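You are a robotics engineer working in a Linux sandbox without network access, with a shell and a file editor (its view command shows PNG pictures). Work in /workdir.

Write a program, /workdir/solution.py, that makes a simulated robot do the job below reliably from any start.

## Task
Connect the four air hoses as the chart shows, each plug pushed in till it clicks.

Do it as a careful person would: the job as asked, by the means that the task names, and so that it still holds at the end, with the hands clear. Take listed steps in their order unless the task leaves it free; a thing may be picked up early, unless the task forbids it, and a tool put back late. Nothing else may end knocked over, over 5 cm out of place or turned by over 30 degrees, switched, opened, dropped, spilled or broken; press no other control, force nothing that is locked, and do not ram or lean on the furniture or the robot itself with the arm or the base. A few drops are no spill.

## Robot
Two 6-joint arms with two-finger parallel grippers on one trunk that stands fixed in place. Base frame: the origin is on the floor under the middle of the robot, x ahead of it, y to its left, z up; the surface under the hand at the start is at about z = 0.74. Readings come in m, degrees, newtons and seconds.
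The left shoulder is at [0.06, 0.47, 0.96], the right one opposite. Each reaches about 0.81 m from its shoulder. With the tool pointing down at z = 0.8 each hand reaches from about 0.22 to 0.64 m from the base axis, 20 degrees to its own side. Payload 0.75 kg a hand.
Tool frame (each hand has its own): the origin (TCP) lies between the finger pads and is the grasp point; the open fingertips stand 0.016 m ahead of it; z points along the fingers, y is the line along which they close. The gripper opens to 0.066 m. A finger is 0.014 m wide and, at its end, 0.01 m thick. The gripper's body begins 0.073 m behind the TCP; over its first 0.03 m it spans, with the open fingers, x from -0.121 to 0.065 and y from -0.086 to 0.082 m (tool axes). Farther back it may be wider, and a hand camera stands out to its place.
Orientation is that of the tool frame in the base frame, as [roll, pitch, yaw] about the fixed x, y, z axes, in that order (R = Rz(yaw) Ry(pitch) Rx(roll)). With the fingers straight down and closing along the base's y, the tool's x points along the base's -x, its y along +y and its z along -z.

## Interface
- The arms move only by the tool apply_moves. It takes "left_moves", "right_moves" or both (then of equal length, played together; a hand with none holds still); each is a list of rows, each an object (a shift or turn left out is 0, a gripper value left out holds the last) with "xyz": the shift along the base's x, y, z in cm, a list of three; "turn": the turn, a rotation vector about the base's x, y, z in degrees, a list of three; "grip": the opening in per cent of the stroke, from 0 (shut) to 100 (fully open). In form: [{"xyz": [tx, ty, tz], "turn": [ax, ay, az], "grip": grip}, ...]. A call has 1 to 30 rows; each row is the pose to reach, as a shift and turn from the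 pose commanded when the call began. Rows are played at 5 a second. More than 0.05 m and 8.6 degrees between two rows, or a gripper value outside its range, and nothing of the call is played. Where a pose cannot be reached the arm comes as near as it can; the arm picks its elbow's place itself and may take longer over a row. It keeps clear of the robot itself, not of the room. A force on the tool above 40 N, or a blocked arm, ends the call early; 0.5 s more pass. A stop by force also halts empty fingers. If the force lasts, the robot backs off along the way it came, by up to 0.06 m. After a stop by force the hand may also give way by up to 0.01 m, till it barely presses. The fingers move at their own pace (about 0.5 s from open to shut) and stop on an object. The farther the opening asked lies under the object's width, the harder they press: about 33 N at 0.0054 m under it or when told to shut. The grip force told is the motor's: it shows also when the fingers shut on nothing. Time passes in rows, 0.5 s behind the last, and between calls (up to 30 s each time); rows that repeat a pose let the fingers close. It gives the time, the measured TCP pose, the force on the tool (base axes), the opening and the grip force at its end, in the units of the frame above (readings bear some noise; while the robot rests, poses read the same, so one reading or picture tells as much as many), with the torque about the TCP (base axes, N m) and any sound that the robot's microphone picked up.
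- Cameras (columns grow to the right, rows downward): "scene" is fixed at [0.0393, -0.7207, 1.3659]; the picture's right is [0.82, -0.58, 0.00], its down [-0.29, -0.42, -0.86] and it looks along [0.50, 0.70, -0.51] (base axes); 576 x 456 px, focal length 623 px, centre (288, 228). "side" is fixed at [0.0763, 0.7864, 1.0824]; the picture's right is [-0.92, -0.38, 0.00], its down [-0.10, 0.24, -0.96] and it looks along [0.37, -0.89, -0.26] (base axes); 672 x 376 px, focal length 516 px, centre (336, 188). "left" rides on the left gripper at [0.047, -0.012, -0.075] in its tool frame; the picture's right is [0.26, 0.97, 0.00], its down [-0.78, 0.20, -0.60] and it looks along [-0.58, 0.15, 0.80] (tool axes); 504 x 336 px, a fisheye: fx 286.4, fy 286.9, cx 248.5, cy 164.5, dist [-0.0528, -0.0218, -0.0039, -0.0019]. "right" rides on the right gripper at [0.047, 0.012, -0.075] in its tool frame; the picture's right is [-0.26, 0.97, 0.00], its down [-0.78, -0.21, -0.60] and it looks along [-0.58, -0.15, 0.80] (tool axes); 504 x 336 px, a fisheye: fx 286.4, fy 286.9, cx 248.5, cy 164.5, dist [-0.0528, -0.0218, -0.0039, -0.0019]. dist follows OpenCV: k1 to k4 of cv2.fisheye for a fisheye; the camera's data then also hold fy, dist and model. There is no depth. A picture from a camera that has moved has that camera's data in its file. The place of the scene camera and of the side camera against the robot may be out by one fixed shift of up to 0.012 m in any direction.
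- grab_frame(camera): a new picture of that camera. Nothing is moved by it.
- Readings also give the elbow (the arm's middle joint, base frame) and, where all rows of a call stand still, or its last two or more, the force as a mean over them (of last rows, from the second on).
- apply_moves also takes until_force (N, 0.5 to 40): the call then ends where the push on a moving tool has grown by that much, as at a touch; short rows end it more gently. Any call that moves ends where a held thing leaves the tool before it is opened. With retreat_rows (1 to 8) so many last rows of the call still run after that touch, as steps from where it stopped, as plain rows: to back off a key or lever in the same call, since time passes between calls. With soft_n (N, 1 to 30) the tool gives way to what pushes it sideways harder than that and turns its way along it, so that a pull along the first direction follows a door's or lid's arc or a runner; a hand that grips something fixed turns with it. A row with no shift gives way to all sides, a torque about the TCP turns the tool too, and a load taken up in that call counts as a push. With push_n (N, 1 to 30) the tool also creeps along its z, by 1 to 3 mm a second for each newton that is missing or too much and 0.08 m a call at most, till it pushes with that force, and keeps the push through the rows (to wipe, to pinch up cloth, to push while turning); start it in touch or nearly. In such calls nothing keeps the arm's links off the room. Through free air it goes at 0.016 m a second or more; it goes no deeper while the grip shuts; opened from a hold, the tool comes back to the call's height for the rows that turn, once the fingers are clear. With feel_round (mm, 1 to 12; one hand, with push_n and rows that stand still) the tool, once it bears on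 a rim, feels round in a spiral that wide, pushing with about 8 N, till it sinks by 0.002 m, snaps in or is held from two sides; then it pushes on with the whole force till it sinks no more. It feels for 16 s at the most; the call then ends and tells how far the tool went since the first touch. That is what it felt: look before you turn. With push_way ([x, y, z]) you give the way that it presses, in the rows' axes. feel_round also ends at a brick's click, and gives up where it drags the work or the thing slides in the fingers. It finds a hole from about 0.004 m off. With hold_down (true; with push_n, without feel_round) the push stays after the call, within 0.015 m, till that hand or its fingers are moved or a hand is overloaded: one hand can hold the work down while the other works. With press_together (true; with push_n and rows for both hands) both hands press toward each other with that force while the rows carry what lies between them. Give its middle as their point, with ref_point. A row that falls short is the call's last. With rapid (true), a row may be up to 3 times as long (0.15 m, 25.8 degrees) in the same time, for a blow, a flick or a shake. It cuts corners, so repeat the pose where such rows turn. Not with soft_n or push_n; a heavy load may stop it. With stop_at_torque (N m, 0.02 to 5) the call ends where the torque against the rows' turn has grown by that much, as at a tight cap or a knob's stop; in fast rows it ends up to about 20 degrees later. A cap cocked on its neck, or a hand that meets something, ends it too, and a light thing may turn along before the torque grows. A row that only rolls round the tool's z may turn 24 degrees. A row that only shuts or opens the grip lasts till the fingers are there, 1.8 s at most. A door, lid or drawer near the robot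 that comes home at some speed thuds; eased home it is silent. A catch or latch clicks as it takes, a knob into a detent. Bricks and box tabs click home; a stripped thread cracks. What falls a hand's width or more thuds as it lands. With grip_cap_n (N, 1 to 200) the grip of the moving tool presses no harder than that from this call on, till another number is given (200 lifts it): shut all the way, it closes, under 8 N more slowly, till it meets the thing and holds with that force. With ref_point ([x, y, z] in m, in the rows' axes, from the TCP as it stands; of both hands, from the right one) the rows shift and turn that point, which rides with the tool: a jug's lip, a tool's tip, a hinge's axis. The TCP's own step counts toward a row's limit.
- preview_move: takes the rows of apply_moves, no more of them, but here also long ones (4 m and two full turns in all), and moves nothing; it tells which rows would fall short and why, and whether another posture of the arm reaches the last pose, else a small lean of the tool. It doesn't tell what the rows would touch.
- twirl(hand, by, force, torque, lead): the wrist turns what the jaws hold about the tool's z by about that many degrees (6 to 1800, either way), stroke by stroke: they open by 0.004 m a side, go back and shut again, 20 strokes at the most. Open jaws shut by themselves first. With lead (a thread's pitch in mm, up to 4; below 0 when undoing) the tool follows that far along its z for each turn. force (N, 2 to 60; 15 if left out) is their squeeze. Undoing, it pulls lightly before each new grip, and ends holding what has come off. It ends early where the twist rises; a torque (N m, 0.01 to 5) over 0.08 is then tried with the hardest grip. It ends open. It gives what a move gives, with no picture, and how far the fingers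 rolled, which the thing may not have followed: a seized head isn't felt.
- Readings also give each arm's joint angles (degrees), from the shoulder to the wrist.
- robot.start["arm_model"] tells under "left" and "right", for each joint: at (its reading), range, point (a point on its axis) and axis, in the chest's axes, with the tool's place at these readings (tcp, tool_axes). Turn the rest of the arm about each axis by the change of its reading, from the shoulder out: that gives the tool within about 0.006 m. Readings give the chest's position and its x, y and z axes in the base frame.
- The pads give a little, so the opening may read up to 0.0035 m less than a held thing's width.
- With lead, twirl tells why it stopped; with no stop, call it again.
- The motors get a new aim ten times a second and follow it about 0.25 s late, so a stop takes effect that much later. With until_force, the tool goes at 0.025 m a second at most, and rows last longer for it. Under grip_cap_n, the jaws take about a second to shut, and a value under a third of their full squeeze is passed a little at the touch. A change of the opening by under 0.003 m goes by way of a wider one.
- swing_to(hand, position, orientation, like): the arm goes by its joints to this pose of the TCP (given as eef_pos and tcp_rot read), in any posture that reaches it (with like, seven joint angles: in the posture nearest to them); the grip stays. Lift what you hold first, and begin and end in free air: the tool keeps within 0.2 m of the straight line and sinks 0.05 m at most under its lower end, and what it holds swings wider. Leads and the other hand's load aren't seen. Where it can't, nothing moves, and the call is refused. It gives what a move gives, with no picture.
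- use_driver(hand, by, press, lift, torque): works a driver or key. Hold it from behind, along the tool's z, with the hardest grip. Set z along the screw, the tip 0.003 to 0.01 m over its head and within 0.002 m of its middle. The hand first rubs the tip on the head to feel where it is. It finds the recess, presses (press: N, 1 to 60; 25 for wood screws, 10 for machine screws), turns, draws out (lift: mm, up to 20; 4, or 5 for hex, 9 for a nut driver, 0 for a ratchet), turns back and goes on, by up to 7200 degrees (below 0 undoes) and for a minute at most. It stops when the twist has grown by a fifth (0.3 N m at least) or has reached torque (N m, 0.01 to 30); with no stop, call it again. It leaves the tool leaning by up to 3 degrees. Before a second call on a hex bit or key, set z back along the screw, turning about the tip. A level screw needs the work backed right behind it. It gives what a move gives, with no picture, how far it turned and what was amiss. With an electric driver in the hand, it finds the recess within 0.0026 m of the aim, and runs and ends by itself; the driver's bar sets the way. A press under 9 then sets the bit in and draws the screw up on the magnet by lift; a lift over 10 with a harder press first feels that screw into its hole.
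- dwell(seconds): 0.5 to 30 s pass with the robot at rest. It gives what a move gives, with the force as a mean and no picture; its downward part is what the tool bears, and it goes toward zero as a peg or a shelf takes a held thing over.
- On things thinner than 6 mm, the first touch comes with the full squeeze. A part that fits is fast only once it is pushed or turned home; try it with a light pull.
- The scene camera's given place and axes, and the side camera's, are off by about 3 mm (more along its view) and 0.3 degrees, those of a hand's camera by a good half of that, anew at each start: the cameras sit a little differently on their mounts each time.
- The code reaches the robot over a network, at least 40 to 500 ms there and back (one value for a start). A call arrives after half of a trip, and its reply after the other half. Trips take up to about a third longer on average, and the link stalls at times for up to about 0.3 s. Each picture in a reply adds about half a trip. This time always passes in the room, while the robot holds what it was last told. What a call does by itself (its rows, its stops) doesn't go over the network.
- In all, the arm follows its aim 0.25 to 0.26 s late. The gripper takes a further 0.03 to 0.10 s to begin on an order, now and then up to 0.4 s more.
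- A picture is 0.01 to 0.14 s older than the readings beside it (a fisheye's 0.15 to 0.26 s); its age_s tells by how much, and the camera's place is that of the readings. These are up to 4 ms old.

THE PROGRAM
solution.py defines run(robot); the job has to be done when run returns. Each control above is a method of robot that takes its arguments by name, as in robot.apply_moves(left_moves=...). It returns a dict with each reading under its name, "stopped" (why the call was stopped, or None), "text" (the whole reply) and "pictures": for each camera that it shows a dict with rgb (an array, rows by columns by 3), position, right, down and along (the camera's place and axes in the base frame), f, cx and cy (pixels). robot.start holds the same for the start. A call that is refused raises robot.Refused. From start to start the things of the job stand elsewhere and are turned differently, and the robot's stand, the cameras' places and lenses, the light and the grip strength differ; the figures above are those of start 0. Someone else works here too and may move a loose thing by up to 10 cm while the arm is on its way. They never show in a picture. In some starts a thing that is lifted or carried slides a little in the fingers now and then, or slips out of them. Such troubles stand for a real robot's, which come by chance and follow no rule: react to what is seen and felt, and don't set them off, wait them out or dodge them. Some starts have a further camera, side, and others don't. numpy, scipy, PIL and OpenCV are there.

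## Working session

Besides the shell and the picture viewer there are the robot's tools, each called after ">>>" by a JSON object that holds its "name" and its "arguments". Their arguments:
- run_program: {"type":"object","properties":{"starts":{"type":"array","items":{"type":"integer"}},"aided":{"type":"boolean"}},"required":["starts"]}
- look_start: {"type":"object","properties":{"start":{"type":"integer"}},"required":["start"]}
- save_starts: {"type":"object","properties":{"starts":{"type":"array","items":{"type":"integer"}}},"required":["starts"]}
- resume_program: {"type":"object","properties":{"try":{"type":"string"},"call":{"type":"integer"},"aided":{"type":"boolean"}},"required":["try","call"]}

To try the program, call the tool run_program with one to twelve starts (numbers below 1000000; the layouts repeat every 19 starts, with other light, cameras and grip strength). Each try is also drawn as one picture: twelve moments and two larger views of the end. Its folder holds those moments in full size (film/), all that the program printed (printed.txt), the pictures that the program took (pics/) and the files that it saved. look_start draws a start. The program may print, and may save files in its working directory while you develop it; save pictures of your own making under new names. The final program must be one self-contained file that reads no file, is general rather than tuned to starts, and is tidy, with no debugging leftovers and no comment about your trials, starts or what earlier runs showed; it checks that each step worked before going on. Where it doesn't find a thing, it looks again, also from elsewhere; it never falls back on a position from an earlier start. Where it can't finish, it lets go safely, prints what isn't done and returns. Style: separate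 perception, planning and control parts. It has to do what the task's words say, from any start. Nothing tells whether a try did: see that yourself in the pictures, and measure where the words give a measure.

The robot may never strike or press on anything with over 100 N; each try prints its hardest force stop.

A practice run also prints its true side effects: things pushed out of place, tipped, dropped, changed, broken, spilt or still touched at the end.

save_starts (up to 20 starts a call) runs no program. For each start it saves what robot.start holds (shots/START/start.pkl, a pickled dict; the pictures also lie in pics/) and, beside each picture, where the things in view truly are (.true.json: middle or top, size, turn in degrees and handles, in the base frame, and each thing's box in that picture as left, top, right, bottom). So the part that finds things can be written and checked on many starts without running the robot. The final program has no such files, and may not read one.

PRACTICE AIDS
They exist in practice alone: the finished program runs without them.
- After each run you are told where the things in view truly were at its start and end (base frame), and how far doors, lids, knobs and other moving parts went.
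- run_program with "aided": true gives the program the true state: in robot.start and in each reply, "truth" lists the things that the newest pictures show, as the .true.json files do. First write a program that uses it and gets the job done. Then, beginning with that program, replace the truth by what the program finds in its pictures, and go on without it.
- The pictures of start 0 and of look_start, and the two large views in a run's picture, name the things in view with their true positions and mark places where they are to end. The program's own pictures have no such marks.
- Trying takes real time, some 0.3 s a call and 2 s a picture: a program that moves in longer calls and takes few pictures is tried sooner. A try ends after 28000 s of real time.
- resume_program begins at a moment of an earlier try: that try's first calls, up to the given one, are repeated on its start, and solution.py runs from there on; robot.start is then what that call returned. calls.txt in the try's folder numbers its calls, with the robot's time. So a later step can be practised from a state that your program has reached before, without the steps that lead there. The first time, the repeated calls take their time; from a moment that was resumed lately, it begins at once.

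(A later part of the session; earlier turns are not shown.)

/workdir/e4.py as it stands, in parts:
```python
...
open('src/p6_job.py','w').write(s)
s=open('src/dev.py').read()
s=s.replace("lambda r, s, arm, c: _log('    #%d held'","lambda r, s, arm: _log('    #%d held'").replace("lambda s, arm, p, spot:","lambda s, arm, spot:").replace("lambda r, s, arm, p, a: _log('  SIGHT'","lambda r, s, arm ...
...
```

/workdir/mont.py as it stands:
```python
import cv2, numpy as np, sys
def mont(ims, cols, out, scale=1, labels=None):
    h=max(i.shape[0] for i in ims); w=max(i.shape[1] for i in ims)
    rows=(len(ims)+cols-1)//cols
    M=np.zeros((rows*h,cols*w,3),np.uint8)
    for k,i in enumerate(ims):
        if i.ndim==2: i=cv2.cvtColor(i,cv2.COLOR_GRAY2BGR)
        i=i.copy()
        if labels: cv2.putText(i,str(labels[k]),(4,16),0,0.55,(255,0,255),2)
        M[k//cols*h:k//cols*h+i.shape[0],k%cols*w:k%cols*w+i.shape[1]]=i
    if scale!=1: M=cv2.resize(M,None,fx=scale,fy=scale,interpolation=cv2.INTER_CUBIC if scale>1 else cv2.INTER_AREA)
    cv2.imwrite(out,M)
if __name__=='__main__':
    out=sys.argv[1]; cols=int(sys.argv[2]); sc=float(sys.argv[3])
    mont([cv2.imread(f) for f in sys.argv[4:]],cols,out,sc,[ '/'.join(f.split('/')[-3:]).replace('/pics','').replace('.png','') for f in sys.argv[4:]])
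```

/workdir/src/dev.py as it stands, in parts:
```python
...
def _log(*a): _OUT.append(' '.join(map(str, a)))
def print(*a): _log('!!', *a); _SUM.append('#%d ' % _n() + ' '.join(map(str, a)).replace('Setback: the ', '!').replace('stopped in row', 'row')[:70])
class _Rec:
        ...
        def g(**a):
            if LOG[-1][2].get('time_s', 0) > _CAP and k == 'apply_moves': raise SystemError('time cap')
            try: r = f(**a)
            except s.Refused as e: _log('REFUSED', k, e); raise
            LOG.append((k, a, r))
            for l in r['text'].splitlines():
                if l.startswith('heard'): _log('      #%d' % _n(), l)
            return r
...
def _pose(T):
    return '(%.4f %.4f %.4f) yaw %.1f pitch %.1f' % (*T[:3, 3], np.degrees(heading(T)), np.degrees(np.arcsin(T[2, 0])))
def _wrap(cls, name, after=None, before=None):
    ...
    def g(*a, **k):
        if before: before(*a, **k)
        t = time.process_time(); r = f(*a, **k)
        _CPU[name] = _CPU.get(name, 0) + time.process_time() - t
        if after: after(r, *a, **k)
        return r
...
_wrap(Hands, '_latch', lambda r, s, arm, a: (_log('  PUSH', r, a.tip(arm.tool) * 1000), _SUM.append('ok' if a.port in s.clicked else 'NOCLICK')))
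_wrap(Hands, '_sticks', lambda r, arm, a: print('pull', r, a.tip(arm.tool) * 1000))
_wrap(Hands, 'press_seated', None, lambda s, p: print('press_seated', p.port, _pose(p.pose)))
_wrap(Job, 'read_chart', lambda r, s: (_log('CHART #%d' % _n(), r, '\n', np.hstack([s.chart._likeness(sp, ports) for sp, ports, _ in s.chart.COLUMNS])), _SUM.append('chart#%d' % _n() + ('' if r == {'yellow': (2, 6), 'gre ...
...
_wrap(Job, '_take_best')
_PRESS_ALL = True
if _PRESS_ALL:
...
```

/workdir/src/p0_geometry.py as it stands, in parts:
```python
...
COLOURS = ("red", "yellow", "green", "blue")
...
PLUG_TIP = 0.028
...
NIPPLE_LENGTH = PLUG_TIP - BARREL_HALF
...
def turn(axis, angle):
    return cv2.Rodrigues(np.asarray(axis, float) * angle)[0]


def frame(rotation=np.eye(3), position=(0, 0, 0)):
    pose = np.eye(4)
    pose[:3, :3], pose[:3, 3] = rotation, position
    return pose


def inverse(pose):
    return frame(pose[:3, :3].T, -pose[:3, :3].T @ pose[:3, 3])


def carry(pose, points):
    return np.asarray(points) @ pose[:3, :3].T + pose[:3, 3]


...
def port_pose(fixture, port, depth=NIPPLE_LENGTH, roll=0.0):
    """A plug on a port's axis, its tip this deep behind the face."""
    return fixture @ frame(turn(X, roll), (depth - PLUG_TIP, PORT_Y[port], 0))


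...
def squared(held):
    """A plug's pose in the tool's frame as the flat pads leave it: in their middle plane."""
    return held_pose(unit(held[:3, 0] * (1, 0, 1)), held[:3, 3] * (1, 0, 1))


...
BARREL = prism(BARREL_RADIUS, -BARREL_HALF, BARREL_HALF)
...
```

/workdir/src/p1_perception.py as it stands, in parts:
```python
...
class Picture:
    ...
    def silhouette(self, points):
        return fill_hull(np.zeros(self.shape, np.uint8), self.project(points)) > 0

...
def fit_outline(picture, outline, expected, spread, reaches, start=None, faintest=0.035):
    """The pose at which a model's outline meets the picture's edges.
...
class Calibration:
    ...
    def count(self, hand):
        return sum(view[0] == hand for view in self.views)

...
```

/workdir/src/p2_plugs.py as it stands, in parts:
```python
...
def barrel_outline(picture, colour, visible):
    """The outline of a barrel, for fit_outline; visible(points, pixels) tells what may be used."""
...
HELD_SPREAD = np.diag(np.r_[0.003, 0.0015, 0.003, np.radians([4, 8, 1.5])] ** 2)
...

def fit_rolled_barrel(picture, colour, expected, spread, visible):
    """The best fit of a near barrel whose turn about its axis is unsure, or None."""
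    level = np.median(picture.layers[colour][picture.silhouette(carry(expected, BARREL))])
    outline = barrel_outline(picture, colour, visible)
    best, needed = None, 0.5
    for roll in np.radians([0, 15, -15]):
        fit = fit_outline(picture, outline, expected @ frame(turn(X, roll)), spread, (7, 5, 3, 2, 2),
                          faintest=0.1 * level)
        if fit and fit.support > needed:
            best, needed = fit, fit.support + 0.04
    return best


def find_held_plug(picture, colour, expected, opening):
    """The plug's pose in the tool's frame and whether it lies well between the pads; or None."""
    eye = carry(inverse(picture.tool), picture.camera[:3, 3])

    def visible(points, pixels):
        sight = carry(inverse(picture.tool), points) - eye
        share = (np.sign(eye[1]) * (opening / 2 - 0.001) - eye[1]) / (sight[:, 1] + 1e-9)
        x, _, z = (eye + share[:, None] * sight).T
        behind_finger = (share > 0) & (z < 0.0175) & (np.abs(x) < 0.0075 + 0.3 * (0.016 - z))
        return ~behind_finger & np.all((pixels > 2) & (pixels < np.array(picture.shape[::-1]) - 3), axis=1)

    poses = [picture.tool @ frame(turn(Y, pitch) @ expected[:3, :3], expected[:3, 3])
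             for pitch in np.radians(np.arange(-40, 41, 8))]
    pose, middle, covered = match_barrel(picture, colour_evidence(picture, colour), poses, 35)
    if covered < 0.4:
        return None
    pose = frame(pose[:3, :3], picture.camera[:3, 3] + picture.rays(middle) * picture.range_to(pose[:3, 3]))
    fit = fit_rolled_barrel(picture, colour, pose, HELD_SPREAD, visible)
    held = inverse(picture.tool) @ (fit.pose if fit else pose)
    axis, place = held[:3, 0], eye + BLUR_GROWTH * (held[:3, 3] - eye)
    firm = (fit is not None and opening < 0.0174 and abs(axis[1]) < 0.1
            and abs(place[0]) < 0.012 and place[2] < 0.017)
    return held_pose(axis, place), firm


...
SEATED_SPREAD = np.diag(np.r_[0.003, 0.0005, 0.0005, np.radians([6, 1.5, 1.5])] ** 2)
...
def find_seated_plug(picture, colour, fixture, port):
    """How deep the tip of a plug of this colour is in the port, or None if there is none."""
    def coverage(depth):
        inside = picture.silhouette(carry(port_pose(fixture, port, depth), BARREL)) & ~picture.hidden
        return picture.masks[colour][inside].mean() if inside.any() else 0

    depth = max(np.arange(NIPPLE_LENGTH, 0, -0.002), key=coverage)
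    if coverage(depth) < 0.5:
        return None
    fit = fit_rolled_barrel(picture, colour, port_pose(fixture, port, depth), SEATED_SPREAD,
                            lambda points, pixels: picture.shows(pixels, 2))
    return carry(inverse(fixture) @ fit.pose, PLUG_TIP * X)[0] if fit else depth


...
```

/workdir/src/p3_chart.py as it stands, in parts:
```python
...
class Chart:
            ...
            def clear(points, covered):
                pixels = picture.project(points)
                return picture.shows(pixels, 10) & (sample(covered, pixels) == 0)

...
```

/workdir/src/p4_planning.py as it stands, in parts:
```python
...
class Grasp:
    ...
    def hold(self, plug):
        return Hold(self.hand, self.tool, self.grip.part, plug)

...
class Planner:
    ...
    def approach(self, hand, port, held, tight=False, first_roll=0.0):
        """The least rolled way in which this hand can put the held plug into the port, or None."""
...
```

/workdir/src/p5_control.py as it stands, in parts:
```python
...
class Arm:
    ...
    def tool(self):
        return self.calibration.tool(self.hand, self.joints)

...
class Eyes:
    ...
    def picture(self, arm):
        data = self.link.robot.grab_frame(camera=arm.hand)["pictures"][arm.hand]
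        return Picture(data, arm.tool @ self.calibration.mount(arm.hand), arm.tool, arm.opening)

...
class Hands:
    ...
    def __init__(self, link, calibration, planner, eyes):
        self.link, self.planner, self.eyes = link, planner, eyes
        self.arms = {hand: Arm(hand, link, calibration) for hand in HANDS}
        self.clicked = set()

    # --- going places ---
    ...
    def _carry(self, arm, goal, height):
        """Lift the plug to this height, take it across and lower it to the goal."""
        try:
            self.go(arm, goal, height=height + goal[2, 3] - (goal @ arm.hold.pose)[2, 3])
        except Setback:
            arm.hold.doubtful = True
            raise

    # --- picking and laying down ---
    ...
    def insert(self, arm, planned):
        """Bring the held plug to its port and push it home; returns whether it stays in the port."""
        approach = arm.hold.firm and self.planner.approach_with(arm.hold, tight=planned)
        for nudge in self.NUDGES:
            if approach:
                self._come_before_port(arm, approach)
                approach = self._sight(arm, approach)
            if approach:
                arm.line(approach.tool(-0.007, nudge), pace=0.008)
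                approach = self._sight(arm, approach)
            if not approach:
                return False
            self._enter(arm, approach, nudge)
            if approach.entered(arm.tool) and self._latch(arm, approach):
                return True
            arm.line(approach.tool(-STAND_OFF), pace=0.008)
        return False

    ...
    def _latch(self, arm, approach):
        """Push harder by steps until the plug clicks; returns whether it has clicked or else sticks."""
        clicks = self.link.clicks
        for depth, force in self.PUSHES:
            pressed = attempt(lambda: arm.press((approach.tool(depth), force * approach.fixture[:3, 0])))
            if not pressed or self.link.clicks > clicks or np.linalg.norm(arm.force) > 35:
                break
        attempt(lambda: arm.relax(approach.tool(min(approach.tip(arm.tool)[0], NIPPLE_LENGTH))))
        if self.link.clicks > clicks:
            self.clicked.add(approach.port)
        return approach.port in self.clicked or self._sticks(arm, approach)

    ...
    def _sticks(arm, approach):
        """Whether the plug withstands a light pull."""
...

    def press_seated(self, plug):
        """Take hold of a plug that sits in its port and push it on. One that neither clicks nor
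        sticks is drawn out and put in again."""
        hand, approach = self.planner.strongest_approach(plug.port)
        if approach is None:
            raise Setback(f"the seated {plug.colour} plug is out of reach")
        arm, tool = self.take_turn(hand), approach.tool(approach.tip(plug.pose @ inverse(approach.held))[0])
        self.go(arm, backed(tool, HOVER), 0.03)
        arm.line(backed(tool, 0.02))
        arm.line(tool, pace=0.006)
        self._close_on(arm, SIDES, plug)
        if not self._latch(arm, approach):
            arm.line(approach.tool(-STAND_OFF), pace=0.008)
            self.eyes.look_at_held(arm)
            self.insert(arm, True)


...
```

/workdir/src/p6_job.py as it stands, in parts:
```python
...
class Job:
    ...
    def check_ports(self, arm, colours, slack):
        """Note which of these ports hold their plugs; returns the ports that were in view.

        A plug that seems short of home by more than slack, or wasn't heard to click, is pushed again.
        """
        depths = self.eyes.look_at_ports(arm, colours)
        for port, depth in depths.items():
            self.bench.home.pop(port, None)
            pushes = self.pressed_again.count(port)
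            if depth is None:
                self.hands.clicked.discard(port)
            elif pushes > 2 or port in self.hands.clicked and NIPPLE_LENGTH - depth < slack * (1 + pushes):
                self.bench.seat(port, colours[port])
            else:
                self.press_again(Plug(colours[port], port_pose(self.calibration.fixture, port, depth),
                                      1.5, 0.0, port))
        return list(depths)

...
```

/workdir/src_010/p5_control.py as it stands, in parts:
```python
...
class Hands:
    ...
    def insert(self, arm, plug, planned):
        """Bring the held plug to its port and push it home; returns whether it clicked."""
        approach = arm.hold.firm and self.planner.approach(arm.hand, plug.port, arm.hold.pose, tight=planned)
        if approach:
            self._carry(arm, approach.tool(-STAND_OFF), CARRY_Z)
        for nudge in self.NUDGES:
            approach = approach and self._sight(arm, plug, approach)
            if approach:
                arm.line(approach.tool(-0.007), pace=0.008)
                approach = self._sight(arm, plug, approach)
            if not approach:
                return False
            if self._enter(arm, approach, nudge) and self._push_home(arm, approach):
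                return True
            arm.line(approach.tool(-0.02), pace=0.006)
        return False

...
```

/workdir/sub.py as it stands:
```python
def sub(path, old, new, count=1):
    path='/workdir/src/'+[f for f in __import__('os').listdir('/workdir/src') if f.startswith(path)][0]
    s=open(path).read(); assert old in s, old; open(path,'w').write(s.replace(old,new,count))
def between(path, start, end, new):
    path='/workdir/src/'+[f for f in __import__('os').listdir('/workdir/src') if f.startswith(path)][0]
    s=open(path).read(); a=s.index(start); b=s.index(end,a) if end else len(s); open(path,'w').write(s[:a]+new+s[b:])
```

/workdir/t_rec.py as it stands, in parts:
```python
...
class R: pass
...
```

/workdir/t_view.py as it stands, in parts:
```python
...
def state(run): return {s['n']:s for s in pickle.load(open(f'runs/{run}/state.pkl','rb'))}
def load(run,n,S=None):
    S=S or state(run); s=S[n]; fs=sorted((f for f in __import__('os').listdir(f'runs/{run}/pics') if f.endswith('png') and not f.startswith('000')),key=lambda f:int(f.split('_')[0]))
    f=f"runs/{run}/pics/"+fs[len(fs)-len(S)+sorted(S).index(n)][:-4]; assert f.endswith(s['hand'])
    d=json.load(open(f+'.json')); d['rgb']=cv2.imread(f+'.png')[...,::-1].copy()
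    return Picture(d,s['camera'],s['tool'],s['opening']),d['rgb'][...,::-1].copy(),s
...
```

View /workdir/v/a.png

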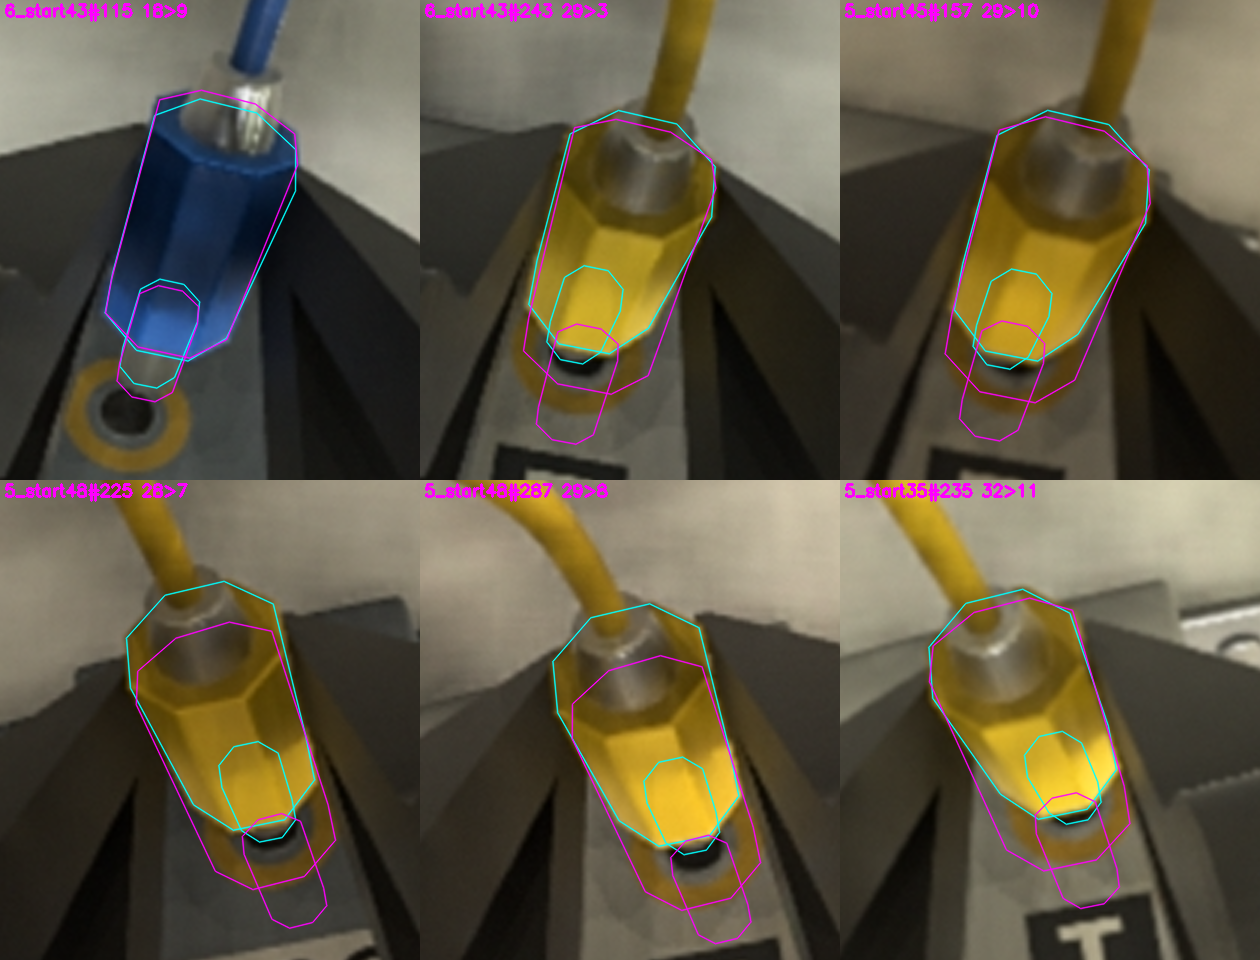

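```bash
cd /workdir && python3 - <<'E'
from sub import *
sub('p2', '''def fit_rolled_barrel(picture, colour, expected, spread, visible):
    """The best fit of a near barrel whose turn about its axis is unsure, or None."""
    level = np.median(picture.layers[colour][picture.silhouette(carry(expected, BARREL))])
    outline = barrel_outline(picture, colour, visible)
    best, needed = None, 0.5
    for roll in np.radians([0, 15, -15]):
        fit = fit_outline(picture, outline, expected @ frame(turn(X, roll)), spread, (7, 5, 3, 2, 2),
''', '''def fit_rolled_barrel(picture, colour, guesses, spread, visible):
    """The best fit of a near barrel whose turn about its axis is unsure, or None.
    A later guess has to fit clearly better than an earlier one."""
    level = np.median(picture.layers[colour][picture.silhouette(carry(guesses[-1], BARREL))])
    outline = barrel_outline(picture, colour, visible)
    best, needed = None, 0.5
    for guess, roll in itertools.product(guesses, np.radians([0, 15, -15])):
        fit = fit_outline(picture, outline, guess @ frame(turn(X, roll)), spread, (7, 5, 3, 2, 2),
''')
sub('p2', "fit = fit_rolled_barrel(picture, colour, pose, HELD_SPREAD, visible)", "fit = fit_rolled_barrel(picture, colour, [picture.tool @ expected, pose], HELD_SPREAD, visible)")
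sub('p2', "fit = fit_rolled_barrel(picture, colour, port_pose(fixture, port, depth), SEATED_SPREAD,", "fit = fit_rolled_barrel(picture, colour, [port_pose(fixture, port, depth)], SEATED_SPREAD,")
E
cat > t_held2.py <<'E'
from t_view import *
import re,t_rec
def lean(h): return np.degrees(np.arctan2(h[2,0],-h[0,0]))
orig=t_rec.fit_rolled_barrel; R={}
def spy(p,c,g,sp,v):
    R['a']=orig(p,c,g[:1],sp,v); R['b']=orig(p,c,g[1:],sp,v); return R['a']
t_rec.fit_rolled_barrel=spy
out=[]
for run in sys.argv[2:]:
    S=state(run); ns=sorted(S); L=open(f'runs/{run}/log.txt').read()
    for a,n in zip(ns,ns[1:]):
        if S[n]['hold'] is None or not re.search(r'#%d held '%n,L): continue
        pic,im,s=load(run,n,S); b=pic.silhouette(carry(pic.tool@s['hold'],BARREL)); c=max(COLOURS,key=lambda c:pic.masks[c][b].mean())
        R.clear(); find_held_plug(pic,c,squared(s['hold']),s['opening'])
        out.append((run,n,c,S[a]['hold'] is None,s['hold'],[(f.support,inverse(pic.tool)@f.pose) if f else None for f in (R.get('a'),R.get('b'))]))
pickle.dump(out,open(sys.argv[1],'wb'))
E
export OMP_NUM_THREADS=1; time (python3 t_held2.py h1.pkl 016_start43 015_start45 015_start48 015_start35 014_start28 & python3 t_held2.py h2.pkl 016_start39 015_start46 015_start38 015_start37 014_start23; wait)
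cat > t_held3.py <<'E'
from t_rec import *
def lean(h): return np.degrees(np.arctan2(h[2,0],-h[0,0]))
D=pickle.load(open('h1.pkl','rb'))+pickle.load(open('h2.pkl','rb')); d=[]
for run,n,c,first,e,(a,b) in D:
    if a and b:
        tip=[carry(f[1],PLUG_TIP*X) for f in (a,b)]; d.append(np.r_[lean(a[1])-lean(b[1]),1000*(tip[0]-tip[1])])
        if abs(d[-1][0])<3.5: continue
    print(run,n,c[0],'F' if first else ' ','exp %.0f'%lean(e),*['| %.2f %.0f'%(f[0],lean(f[1])) if f else '| None' for f in (a,b)])
print(len(D),np.percentile(np.abs(d),[50,90],axis=0),np.percentile([x[5][0][0] for x in D if x[5][0]],[5,25,50]))
E
python3 t_held3.py
```

```text
016_start43 131 r F exp 29 | 0.93 28 | 0.65 9
016_start43 133 r   exp 9 | 0.68 20 | 0.81 29
016_start43 243 y   exp 29 | 1.00 29 | 0.63 3
016_start43 349 y F exp 47 | 0.82 48 | None
016_start43 351 y   exp 7 | None | None
015_start45 157 y   exp 29 | 1.00 30 | 0.71 10
015_start48 225 y   exp 28 | 0.97 28 | 0.63 7
015_start48 227 y   exp 7 | 0.87 24 | 1.00 28
015_start48 271 y   exp 30 | 0.93 30 | 0.52 11
015_start48 279 y   exp 30 | 0.92 30 | 0.67 20
015_start48 287 y   exp 29 | 0.97 30 | 0.56 8
015_start35 235 y   exp 32 | 0.94 33 | 0.75 11
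016_start39 217 r   exp 28 | 0.63 42 | None
015_start38 167 g F exp 36 | 0.81 39 | 0.75 27
015_start38 169 g   exp 27 | 0.78 26 | 0.85 35
324 [[0.06 0.03 0.   0.02]
 [0.54 0.25 0.06 0.14]] [0.76 0.89 0.94]
real	1m23.312s
user	2m27.545s
sys	0m1.299s
```

```bash
cd /workdir && python3 - <<'E'
from sub import *
between('p5', "        return approach.port in self.clicked or self._sticks(arm, approach)", "    def press_seated(", '''        self.strained.discard(approach.port)
        return approach.port in self.clicked

''')
sub('p5', "returns whether it has clicked or else sticks.", "returns whether it has clicked.")
sub('p5', '''        """Take hold of a plug that sits in its port and push it on. One that neither clicks nor
        sticks is drawn out and put in again."""''', '''        """Push on a plug that sits in its port. One that hasn't clicked is drawn out and put in again."""''')
sub('p5', "        self.clicked = set()\n", "        # The ports whose plugs have clicked, and those that a taut hose may have pulled at since.\n        self.clicked, self.strained = set(), set()\n")
sub('p5', '''            arm.hold.doubtful = True
            raise''', '''            arm.hold.doubtful = True
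            self.strained |= self.clicked
            raise''')
sub('p5', "returns whether it stays in the port.", "returns whether it clicked.")
sub('p6', '''        A plug that seems short of home by more than slack, or wasn't heard to click, is pushed again.
''', '''        A plug is pushed again if it wasn't heard to click, may have been pulled at since, or seems
        short of home by more than slack.
''')
sub('p6', "            pushes = self.pressed_again.count(port)\n", "            pushes, settled = self.pressed_again.count(port), port in self.hands.clicked - self.hands.strained\n")
sub('p6', "elif pushes > 2 or port in self.hands.clicked and NIPPLE_LENGTH", "elif pushes > 2 or settled and NIPPLE_LENGTH")
s=open('src/dev.py').read()
s=s.replace("_PRESS_ALL = True","_PRESS_ALL = False")
s=s.replace("_wrap(Hands, '_sticks', lambda r, arm, a: print('pull', r, a.tip(arm.tool) * 1000))\n","")
s=s.replace("print('press_seated', p.port, _pose(p.pose))","(_log('press_seated', p.port, _pose(p.pose)), _SUM.append('press%d' % p.port))")
open('src/dev.py','w').write(s)
E
sed -n '/def _latch/,/^def look_out/p' src/p5_control.py; ./build.sh
```

```text
    def _latch(self, arm, approach):
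        """Push harder by steps until the plug clicks; returns whether it has clicked."""
        clicks = self.link.clicks
        for depth, force in self.PUSHES:
            pressed = attempt(lambda: arm.press((approach.tool(depth), force * approach.fixture[:3, 0])))
            if not pressed or self.link.clicks > clicks or np.linalg.norm(arm.force) > 35:
                break
        attempt(lambda: arm.relax(approach.tool(min(approach.tip(arm.tool)[0], NIPPLE_LENGTH))))
        if self.link.clicks > clicks:
            self.clicked.add(approach.port)
        self.strained.discard(approach.port)
        return approach.port in self.clicked

    def press_seated(self, plug):
        """Push on a plug that sits in its port. One that hasn't clicked is drawn out and put in again."""
        hand, approach = self.planner.strongest_approach(plug.port)
        if approach is None:
            raise Setback(f"the seated {plug.colour} plug is out of reach")
        arm, tool = self.take_turn(hand), approach.tool(approach.tip(plug.pose @ inverse(approach.held))[0])
        self.go(arm, backed(tool, HOVER), 0.03)
        arm.line(backed(tool, 0.02))
        arm.line(tool, pace=0.006)
        self._close_on(arm, SIDES, plug)
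        if not self._latch(arm, approach):
            arm.line(approach.tool(-STAND_OFF), pace=0.008)
            self.eyes.look_at_held(arm)
            self.insert(arm, True)


def look_out(hand, x, y, z, yaw, lean):
2427 ../solution.py
```

>>> {"name": "run_program", "arguments": {"starts": [40,41,42,44,47,49,50,51,52,53,55,56]}}

```text
start 40: the program ran to its end; ended at 900 s after 422 calls; force stops 0; side effects: none; picture: runs/017_start40/film.png
truly, at the start (base frame, m): blue air hose middle [0.379, 0.098, 0.743]; blue hose plug middle [0.376, -0.009, 0.748], turned -19.0 degrees; blue hose plug middle [0.428, -0.029, 0.748], turned -16.0 degrees; yellow air hose middle [0.328, -0.338, 0.743]; yellow hose plug middle [0.282, -0.213, 0.748], turned 11.0 degrees; yellow hose plug middle [0.338, -0.205, 0.748], turned 11.0 degrees; red air hose middle [0.373, 0.259, 0.743]; red hose plug middle [0.399, 0.129, 0.748], turned 22.0 degrees; red hose plug middle [0.451, 0.151, 0.748], turned 26.0 degrees; green air hose middle [0.36, -0.178, 0.743]; green hose plug middle [0.275, -0.07, 0.748], turned 11.0 degrees; green hose plug middle [0.33, -0.063, 0.748], turned 9.0 degrees
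truly, at the end (base frame, m): blue air hose middle [0.398, 0.078, 0.757]; blue hose plug middle [0.494, -0.072, 0.78], turned 91.0 degrees; blue hose plug middle [0.494, 0.235, 0.78], turned 91.0 degrees; yellow air hose middle [0.147, -0.234, 0.033]; yellow hose plug middle [0.202, -0.119, 0.058], turned -22.0 degrees; yellow hose plug middle [0.122, -0.144, 0.054], turned -90.0 degrees; red air hose middle [0.378, 0.009, 0.76]; red hose plug middle [0.494, -0.116, 0.78], turned 145.0 degrees; red hose plug middle [0.494, 0.122, 0.78], turned 89.0 degrees; green air hose middle [0.429, -0.212, 0.758]; green hose plug middle [0.493, -0.028, 0.78], turned -66.0 degrees; green hose plug middle [0.494, -0.335, 0.78], turned -90.0 degrees
chart#36 r1L ok b0L #69 !blue plug can't be put in as it is held. lay g7R ok g3R ok r5L lay r5R ok y6R-hose #177 !yellow plug isn't where it was. b4L ok y6R-hose lay #213 !right arm didn't get where it should. lay y2R SNARED #233 !yellow plug can't be put in as it is held. lay inspect y2R #255 !yellow plug isn't where it was. g7R ok b0L-ends lay b0L #319 !blue plug isn't where it was. b0L miss miss ok inspect #421 TUG ('yellow', 2) #421 TUG ('yellow', 6) #421 Not done: a yellow plug isn't in port 3 from the left. #421 Not done: a yellow plug isn't in port 7 from the left. t=900

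start 41: the program ran to its end; ended at 504 s after 284 calls; force stops 0; side effects: none; picture: runs/017_start41/film.png
truly, at the start (base frame, m): blue air hose middle [0.282, 0.129, 0.743]; blue hose plug middle [0.281, -0.004, 0.748], turned 13.0 degrees; blue hose plug middle [0.336, 0.007, 0.748], turned 14.0 degrees; yellow air hose middle [0.302, -0.241, 0.743]; yellow hose plug middle [0.259, -0.115, 0.748], turned 10.0 degrees; yellow hose plug middle [0.315, -0.108, 0.748], turned 10.0 degrees; red air hose middle [0.312, 0.247, 0.744]; red hose plug middle [0.303, 0.116, 0.748], turned -3.0 degrees; red hose plug middle [0.36, 0.122, 0.748], turned 12.0 degrees; green air hose middle [0.421, -0.211, 0.743]; green hose plug middle [0.411, -0.079, 0.748], turned -5.0 degrees; green hose plug middle [0.466, -0.086, 0.748], turned -5.0 degrees; hose chart middle [0.709, 0.075, 0.898], turned -99.0 degrees
truly, at the end (base frame, m): blue air hose middle [0.396, 0.133, 0.761]; blue hose plug middle [0.494, -0.022, 0.78], turned -141.0 degrees; blue hose plug middle [0.494, 0.285, 0.78], turned 71.0 degrees; yellow air hose middle [0.38, -0.066, 0.766]; yellow hose plug middle [0.494, 0.065, 0.78], turned 92.0 degrees; yellow hose plug middle [0.494, -0.172, 0.78], turned -44.0 degrees; red air hose middle [0.378, 0.054, 0.758]; red hose plug middle [0.493, -0.066, 0.78], turned -161.0 degrees; red hose plug middle [0.494, 0.172, 0.78], turned -122.0 degrees; green air hose middle [0.394, -0.136, 0.757]; green hose plug middle [0.494, 0.022, 0.78], turned -41.0 degrees; green hose plug middle [0.494, -0.285, 0.78], turned 89.0 degrees
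chart#37 g7R ok r1L ok b0L ok y6R ok b4L ok y2R ok g3R ok r5L SNARED #218 !red plug can't be put in as it is held. lay r5L #235 !fingers closed to 2.0 mm, not on the red barrel alone. r5R-ends lay r5R ok inspect t=504

start 42: the program ran to its end; ended at 490 s after 272 calls; force stops 0; side effects: none; picture: runs/017_start42/film.png
truly, at the start (base frame, m): blue air hose middle [0.28, 0.17, 0.743]; blue hose plug middle [0.268, 0.037, 0.748], turned 10.0 degrees; blue hose plug middle [0.324, 0.044, 0.748], turned 10.0 degrees; yellow air hose middle [0.253, -0.287, 0.743]; yellow hose plug middle [0.276, -0.156, 0.748], turned -20.0 degrees; yellow hose plug middle [0.328, -0.177, 0.748], turned -19.0 degrees; red air hose middle [0.359, 0.1, 0.743]; red hose plug middle [0.34, -0.036, 0.748], turned 20.0 degrees; red hose plug middle [0.394, -0.02, 0.748], turned 20.0 degrees; green air hose middle [0.435, -0.395, 0.743]; green hose plug middle [0.374, -0.277, 0.748], turned 18.0 degrees; green hose plug middle [0.428, -0.262, 0.748], turned 18.0 degrees; hose chart middle [0.75, -0.197, 0.898], turned -91.0 degrees
truly, at the end (base frame, m): blue air hose middle [0.391, 0.031, 0.763]; blue hose plug middle [0.494, -0.122, 0.78], turned 167.0 degrees; blue hose plug middle [0.493, 0.185, 0.78], turned 32.0 degrees; yellow air hose middle [0.382, -0.143, 0.756]; yellow hose plug middle [0.494, -0.034, 0.78], turned -159.0 degrees; yellow hose plug middle [0.493, -0.272, 0.78], turned 1.0 degrees; red air hose middle [0.38, -0.036, 0.76]; red hose plug middle [0.494, -0.166, 0.78], turned -63.0 degrees; red hose plug middle [0.494, 0.072, 0.78], turned -72.0 degrees; green air hose middle [0.436, -0.235, 0.769]; green hose plug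 middle [0.493, -0.078, 0.78], turned -123.0 degrees; green hose plug middle [0.494, -0.385, 0.78], turned 159.0 degrees
chart#38 g7R #46 !green plug can't be put in as it is held. lay r1L ok y6R ok y2R ok g7R ok g3R ok r5R ok b0L ok b4L lay b4R ok inspect t=490

start 44: the program ran to its end; ended at 438 s after 257 calls; force stops 0; side effects: none; picture: runs/017_start44/film.png
truly, at the start (base frame, m): blue air hose middle [0.301, 0.195, 0.743]; blue hose plug middle [0.351, 0.071, 0.748], turned 37.0 degrees; blue hose plug middle [0.398, 0.103, 0.748], turned 37.0 degrees; yellow air hose middle [0.355, -0.236, 0.743]; yellow hose plug middle [0.264, -0.139, 0.748], turned 34.0 degrees; yellow hose plug middle [0.313, -0.11, 0.748], turned 38.0 degrees; red air hose middle [0.391, 0.341, 0.743]; red hose plug middle [0.401, 0.208, 0.748], turned 19.0 degrees; red hose plug middle [0.455, 0.223, 0.748], turned 19.0 degrees; green air hose middle [0.362, -0.162, 0.748]; green hose plug middle [0.318, -0.037, 0.748], turned 0.0 degrees; green hose plug middle [0.374, -0.033, 0.748], turned 9.0 degrees; hose chart middle [0.758, 0.148, 0.898], turned -96.0 degrees
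truly, at the end (base frame, m): blue air hose middle [0.392, 0.181, 0.758]; blue hose plug middle [0.494, 0.028, 0.78], turned 167.0 degrees; blue hose plug middle [0.494, 0.335, 0.78], turned -106.0 degrees; yellow air hose middle [0.378, -0.004, 0.759]; yellow hose plug middle [0.494, 0.116, 0.78], turned 0.0 degrees; yellow hose plug middle [0.494, -0.122, 0.78], turned -87.0 degrees; red air hose middle [0.378, 0.103, 0.758]; red hose plug middle [0.494, -0.016, 0.78], turned -180.0 degrees; red hose plug middle [0.494, 0.222, 0.78], turned 120.0 degrees; green air hose middle [0.392, -0.083, 0.761]; green hose plug middle [0.494, 0.072, 0.78], turned 90.0 degrees; green hose plug middle [0.494, -0.235, 0.78], turned 142.0 degrees
chart#35 r1L ok b0L ok g7R ok r5L ok b4L ok g3R NOCLICK ok y6R ok y2R lay y2L ok inspect t=438

start 47: the program ran to its end; ended at 539 s after 273 calls; force stops 0; side effects: none; picture: runs/017_start47/film.png
truly, at the start (base frame, m): blue air hose middle [0.378, 0.158, 0.746]; blue hose plug middle [0.349, 0.045, 0.748], turned -23.0 degrees; blue hose plug middle [0.4, 0.022, 0.748], turned -22.0 degrees; yellow air hose middle [0.46, -0.179, 0.743]; yellow hose plug middle [0.412, -0.054, 0.748], turned 12.0 degrees; yellow hose plug middle [0.468, -0.046, 0.748], turned 12.0 degrees; red air hose middle [0.39, 0.224, 0.743]; red hose plug middle [0.411, 0.092, 0.748], turned 29.0 degrees; red hose plug middle [0.463, 0.112, 0.748], turned 24.0 degrees; green air hose middle [0.511, -0.258, 0.744]; green hose plug middle [0.464, -0.141, 0.748], turned 22.0 degrees; green hose plug middle [0.517, -0.123, 0.748], turned 23.0 degrees
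truly, at the end (base frame, m): blue air hose middle [0.447, 0.115, 0.764]; blue hose plug middle [0.544, -0.022, 0.78], turned 91.0 degrees; blue hose plug middle [0.544, 0.285, 0.78], turned -134.0 degrees; yellow air hose middle [0.429, -0.055, 0.758]; yellow hose plug middle [0.544, 0.066, 0.78], turned 29.0 degrees; yellow hose plug middle [0.544, -0.172, 0.78], turned 73.0 degrees; red air hose middle [0.433, 0.071, 0.761]; red hose plug middle [0.544, -0.066, 0.78], turned -91.0 degrees; red hose plug middle [0.544, 0.172, 0.78], turned 102.0 degrees; green air hose middle [0.442, -0.13, 0.761]; green hose plug middle [0.544, 0.022, 0.78], turned 93.0 degrees; green hose plug middle [0.544, -0.285, 0.78], turned 107.0 degrees
chart#34 g7R-ends lay g7R ok y6R ok r1L ok b0L ok b4L ok y2R lay y2L ok g3R ok r5R-ends lay r5R ok inspect t=539

start 49: the program ran to its end; ended at 563 s after 325 calls; force stops 0; side effects: none; picture: runs/017_start49/film.png
truly, at the start (base frame, m): blue air hose middle [0.356, 0.244, 0.743]; blue hose plug middle [0.324, 0.114, 0.748], turned 1.0 degrees; blue hose plug middle [0.38, 0.113, 0.748], turned 1.0 degrees; yellow air hose middle [0.352, -0.215, 0.743]; yellow hose plug middle [0.304, -0.091, 0.748], turned 12.0 degrees; yellow hose plug middle [0.359, -0.082, 0.748], turned 12.0 degrees; red air hose middle [0.481, 0.3, 0.743]; red hose plug middle [0.43, 0.177, 0.748], turned -7.0 degrees; red hose plug middle [0.485, 0.167, 0.748], turned -7.0 degrees; green air hose middle [0.507, -0.191, 0.743]; green hose plug middle [0.436, -0.084, 0.748], turned 31.0 degrees; green hose plug middle [0.485, -0.057, 0.748], turned 31.0 degrees
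truly, at the end (base frame, m): blue air hose middle [0.441, 0.126, 0.762]; blue hose plug middle [0.543, -0.021, 0.78], turned 89.0 degrees; blue hose plug middle [0.544, 0.285, 0.78], turned -134.0 degrees; yellow air hose middle [0.428, -0.054, 0.759]; yellow hose plug middle [0.544, 0.066, 0.78], turned 56.0 degrees; yellow hose plug middle [0.544, -0.172, 0.78], turned -33.0 degrees; red air hose middle [0.436, 0.078, 0.762]; red hose plug middle [0.544, -0.066, 0.78], turned -90.0 degrees; red hose plug middle [0.544, 0.172, 0.78], turned -129.0 degrees; green air hose middle [0.443, -0.13, 0.759]; green hose plug middle [0.544, 0.022, 0.78], turned 90.0 degrees; green hose plug middle [0.544, -0.285, 0.78], turned 54.0 degrees
chart#35 r1L #47 !red plug can't be put in as it is held. lay g7R-ends lay g7R ok b0L-ends lay b0L ok b4L ok r1L-hose SNARED #164 !red plug can't be put in as it is held. lay g3R ok y6R ok y2R lay y2L ok r1L ok r5R lay r5R ok inspect t=563

start 50: the program ran to its end; ended at 148 s after 62 calls; force stops 0; side effects: none; picture: runs/017_start50/film.png
truly, at the start (base frame, m): blue air hose middle [0.449, 0.144, 0.743]; blue hose plug middle [0.364, 0.042, 0.748], turned -24.0 degrees; blue hose plug middle [0.414, 0.016, 0.748], turned -24.0 degrees; yellow air hose middle [0.427, -0.309, 0.744]; yellow hose plug middle [0.338, -0.211, 0.748], turned 17.0 degrees; yellow hose plug middle [0.386, -0.18, 0.748], turned -54.0 degrees; red air hose middle [0.493, 0.322, 0.743]; red hose plug middle [0.465, 0.192, 0.748], turned 3.0 degrees; red hose plug middle [0.521, 0.192, 0.748], turned 3.0 degrees; green air hose middle [0.426, -0.304, 0.745]; green hose plug middle [0.456, -0.172, 0.748], turned -7.0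 degrees; green hose plug middle [0.504, -0.198, 0.748], turned -31.0 degrees; hose chart middle [0.749, 0.073, 0.898], turned -104.0 degrees
truly, at the end (base frame, m): blue air hose middle [0.449, 0.144, 0.743]; blue hose plug middle [0.364, 0.042, 0.748], turned -24.0 degrees; blue hose plug middle [0.414, 0.016, 0.748], turned -24.0 degrees; yellow air hose middle [0.427, -0.309, 0.744]; yellow hose plug middle [0.338, -0.211, 0.748], turned 17.0 degrees; yellow hose plug middle [0.386, -0.18, 0.748], turned -54.0 degrees; red air hose middle [0.493, 0.322, 0.743]; red hose plug middle [0.465, 0.192, 0.748], turned 3.0 degrees; red hose plug middle [0.521, 0.192, 0.748], turned 3.0 degrees; green air hose middle [0.426, -0.304, 0.745]; green hose plug middle [0.456, -0.172, 0.748], turned -7.0 degrees; green hose plug middle [0.504, -0.198, 0.748], turned -31.0 degrees
chart#61 WRONG #61 Not done: no hose is connected, as the chart couldn't be read. t=148

start 51: the program ran to its end; ended at 445 s after 262 calls; force stops 0; side effects: none; picture: runs/017_start51/film.png
truly, at the start (base frame, m): blue air hose middle [0.356, 0.138, 0.743]; blue hose plug middle [0.298, 0.03, 0.748], turned -30.0 degrees; blue hose plug middle [0.346, 0.001, 0.748], turned -29.0 degrees; yellow air hose middle [0.35, -0.199, 0.743]; yellow hose plug middle [0.367, -0.067, 0.748], turned -17.0 degrees; yellow hose plug middle [0.42, -0.085, 0.748], turned -17.0 degrees; red air hose middle [0.42, 0.246, 0.743]; red hose plug middle [0.414, 0.113, 0.748], turned 12.0 degrees; red hose plug middle [0.469, 0.122, 0.748], turned 13.0 degrees; green air hose middle [0.407, -0.371, 0.743]; green hose plug middle [0.395, -0.238, 0.748], turned -4.0 degrees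; green hose plug middle [0.451, -0.245, 0.748], turned -4.0 degrees
truly, at the end (base frame, m): blue air hose middle [0.395, 0.069, 0.761]; blue hose plug middle [0.494, -0.072, 0.78], turned 92.0 degrees; blue hose plug middle [0.494, 0.235, 0.78], turned 108.0 degrees; yellow air hose middle [0.378, -0.103, 0.758]; yellow hose plug middle [0.494, 0.016, 0.78], turned -87.0 degrees; yellow hose plug middle [0.494, -0.222, 0.78], turned -39.0 degrees; red air hose middle [0.384, 0.021, 0.757]; red hose plug middle [0.494, -0.116, 0.78], turned 133.0 degrees; red hose plug middle [0.494, 0.122, 0.78], turned 161.0 degrees; green air hose middle [0.392, -0.182, 0.761]; green hose plug middle [0.494, -0.028, 0.78], turned 169.0 degrees; green hose plug middle [0.494, -0.335, 0.78], turned -10.0 degrees
chart#36 r1L-ends lay r1L ok g7R ok b0L ok y6R ok b4L ok r5L lay r5R ok y2R ok g3R ok inspect t=445

start 52: the program ran to its end; ended at 479 s after 267 calls; force stops 0; side effects: none; picture: runs/017_start52/film.png
truly, at the start (base frame, m): blue air hose middle [0.308, 0.065, 0.743]; blue hose plug middle [0.321, -0.068, 0.748], turned 21.0 degrees; blue hose plug middle [0.374, -0.051, 0.748], turned 21.0 degrees; yellow air hose middle [0.34, -0.284, 0.743]; yellow hose plug middle [0.305, -0.156, 0.748], turned 6.0 degrees; yellow hose plug middle [0.361, -0.153, 0.748], turned 6.0 degrees; red air hose middle [0.375, 0.211, 0.743]; red hose plug middle [0.394, 0.079, 0.748], turned 23.0 degrees; red hose plug middle [0.447, 0.098, 0.748], turned 23.0 degrees; green air hose middle [0.458, -0.259, 0.743]; green hose plug middle [0.411, -0.135, 0.748], turned 11.0 degrees; green hose plug middle [0.467, -0.127, 0.748], turned 11.0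 degrees; hose chart middle [0.703, -0.043, 0.898], turned -89.0 degrees
truly, at the end (base frame, m): blue air hose middle [0.392, 0.031, 0.759]; blue hose plug middle [0.494, -0.122, 0.78], turned -7.0 degrees; blue hose plug middle [0.494, 0.185, 0.78], turned -173.0 degrees; yellow air hose middle [0.378, -0.154, 0.759]; yellow hose plug middle [0.494, -0.034, 0.78], turned 28.0 degrees; yellow hose plug middle [0.494, -0.272, 0.78], turned -57.0 degrees; red air hose middle [0.378, -0.046, 0.759]; red hose plug middle [0.494, -0.166, 0.78], turned 127.0 degrees; red hose plug middle [0.494, 0.072, 0.78], turned 139.0 degrees; green air hose middle [0.411, -0.244, 0.754]; green hose plug middle [0.494, -0.078, 0.78], turned -20.0 degrees; green hose plug middle [0.494, -0.385, 0.78], turned -40.0 degrees
chart#37 g7R-ends lay r1L ok b0L ok y6R ok g3R ok g7R ok r5L lay r5R ok b4R ok y2R ok inspect t=479

start 53: the program ran to its end; ended at 615 s after 294 calls; force stops 0; side effects: none; picture: runs/017_start53/film.png
truly, at the start (base frame, m): blue air hose middle [0.421, 0.17, 0.743]; blue hose plug middle [0.397, 0.049, 0.748], turned -10.0 degrees; blue hose plug middle [0.452, 0.036, 0.748], turned -10.0 degrees; yellow air hose middle [0.443, -0.34, 0.743]; yellow hose plug middle [0.398, -0.215, 0.748], turned 13.0 degrees; yellow hose plug middle [0.454, -0.208, 0.748], turned 8.0 degrees; red air hose middle [0.472, 0.267, 0.743]; red hose plug middle [0.468, 0.134, 0.748], turned 13.0 degrees; red hose plug middle [0.523, 0.144, 0.748], turned 13.0 degrees; green air hose middle [0.392, -0.241, 0.748]; green hose plug middle [0.422, -0.113, 0.748], turned -23.0 degrees; green hose plug middle [0.472, -0.139, 0.748], turned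 -32.0 degrees
truly, at the end (base frame, m): blue air hose middle [0.443, 0.127, 0.759]; blue hose plug middle [0.544, -0.022, 0.78], turned 90.0 degrees; blue hose plug middle [0.544, 0.285, 0.78], turned -146.0 degrees; yellow air hose middle [0.428, -0.055, 0.758]; yellow hose plug middle [0.544, 0.066, 0.78], turned 81.0 degrees; yellow hose plug middle [0.544, -0.172, 0.78], turned 28.0 degrees; red air hose middle [0.429, 0.053, 0.757]; red hose plug middle [0.544, -0.066, 0.78], turned 89.0 degrees; red hose plug middle [0.544, 0.172, 0.78], turned -169.0 degrees; green air hose middle [0.443, -0.136, 0.764]; green hose plug middle [0.544, 0.021, 0.78], turned 95.0 degrees; green hose plug middle [0.544, -0.285, 0.78], turned -81.0 degrees
chart#58 r1L-ends lay r1L ok g7R ok y6R ok b0L ok r5L ok g3R ok b4L ok y2R lay y2L miss ok inspect t=615

start 55: the program ran to its end; ended at 134 s after 66 calls; force stops 0; side effects: ah red hose a is still touched; picture: runs/017_start55/film.png
truly, at the start (base frame, m): blue air hose middle [0.279, 0.234, 0.741]; blue hose plug middle [0.317, 0.107, 0.748], turned 28.0 degrees; blue hose plug middle [0.366, 0.134, 0.748], turned 43.0 degrees; yellow air hose middle [0.299, -0.322, 0.743]; yellow hose plug middle [0.329, -0.192, 0.748], turned -32.0 degrees; yellow hose plug middle [0.38, -0.216, 0.748], turned -23.0 degrees; red air hose middle [0.509, 0.308, 0.743]; red hose plug middle [0.465, 0.182, 0.748], turned -4.0 degrees; red hose plug middle [0.52, 0.175, 0.748], turned -4.0 degrees; green air hose middle [0.318, -0.171, 0.743]; green hose plug middle [0.35, -0.042, 0.748], turned -23.0 degrees; green hose plug middle [0.4, -0.067, 0.748], turned -23.0 degrees
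truly, at the end (base frame, m): blue air hose middle [0.279, 0.234, 0.741]; blue hose plug middle [0.317, 0.107, 0.748], turned 28.0 degrees; blue hose plug middle [0.366, 0.134, 0.748], turned 43.0 degrees; yellow air hose middle [0.299, -0.322, 0.743]; yellow hose plug middle [0.329, -0.192, 0.748], turned -32.0 degrees; yellow hose plug middle [0.38, -0.216, 0.748], turned -23.0 degrees; red air hose middle [0.473, 0.197, 0.749]; red hose plug middle [0.396, 0.091, 0.773], turned 66.0 degrees; red hose plug middle [0.412, 0.084, 0.748], turned -34.0 degrees; green air hose middle [0.318, -0.171, 0.743]; green hose plug middle [0.35, -0.042, 0.748], turned -23.0 degrees; green hose plug middle [0.4, -0.067, 0.748], turned -23.0 degrees; hose chart middle [0.76, 0.101, 0.898], turned -82.0 degrees
chart#37 r1L-ends lay r1L #66 ~^^^^^^^^^^^^^^^^^^^^^^^^^^^^^^^^^^^^^^^^^^^^^^^^^^^^
  File "solution t=134

start 56: the program ran to its end; ended at 169 s after 63 calls; force stops 0; side effects: none; picture: runs/017_start56/film.png
truly, at the start (base frame, m): blue air hose middle [0.355, 0.051, 0.743]; blue hose plug middle [0.279, -0.057, 0.748], turned -20.0 degrees; blue hose plug middle [0.33, -0.08, 0.748], turned -19.0 degrees; yellow air hose middle [0.31, -0.392, 0.744]; yellow hose plug middle [0.29, -0.26, 0.748], turned -1.0 degrees; yellow hose plug middle [0.346, -0.263, 0.748], turned -18.0 degrees; red air hose middle [0.433, 0.245, 0.743]; red hose plug middle [0.429, 0.115, 0.748], turned 15.0 degrees; red hose plug middle [0.477, 0.119, 0.748], turned 10.0 degrees; green air hose middle [0.354, -0.264, 0.743]; green hose plug middle [0.39, -0.136, 0.748], turned -24.0 degrees; green hose plug middle [0.439, -0.162, 0.748], turned -24.0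 degrees; hose chart middle [0.683, -0.16, 0.898], turned -89.0 degrees
truly, at the end (base frame, m): blue air hose middle [0.355, 0.051, 0.743]; blue hose plug middle [0.279, -0.057, 0.748], turned -20.0 degrees; blue hose plug middle [0.33, -0.08, 0.748], turned -19.0 degrees; yellow air hose middle [0.31, -0.392, 0.744]; yellow hose plug middle [0.29, -0.26, 0.748], turned -1.0 degrees; yellow hose plug middle [0.346, -0.263, 0.748], turned -18.0 degrees; red air hose middle [0.433, 0.245, 0.743]; red hose plug middle [0.429, 0.115, 0.748], turned 15.0 degrees; red hose plug middle [0.477, 0.119, 0.748], turned 10.0 degrees; green air hose middle [0.354, -0.264, 0.743]; green hose plug middle [0.39, -0.136, 0.748], turned -24.0 degrees; green hose plug middle [0.439, -0.162, 0.748], turned -24.0 degrees; hose chart middle [0.683, -0.16, 0.898], turned -89.0 degrees
chart#62 WRONG #62 Not done: no hose is connected, as the chart couldn't be read. t=169
```

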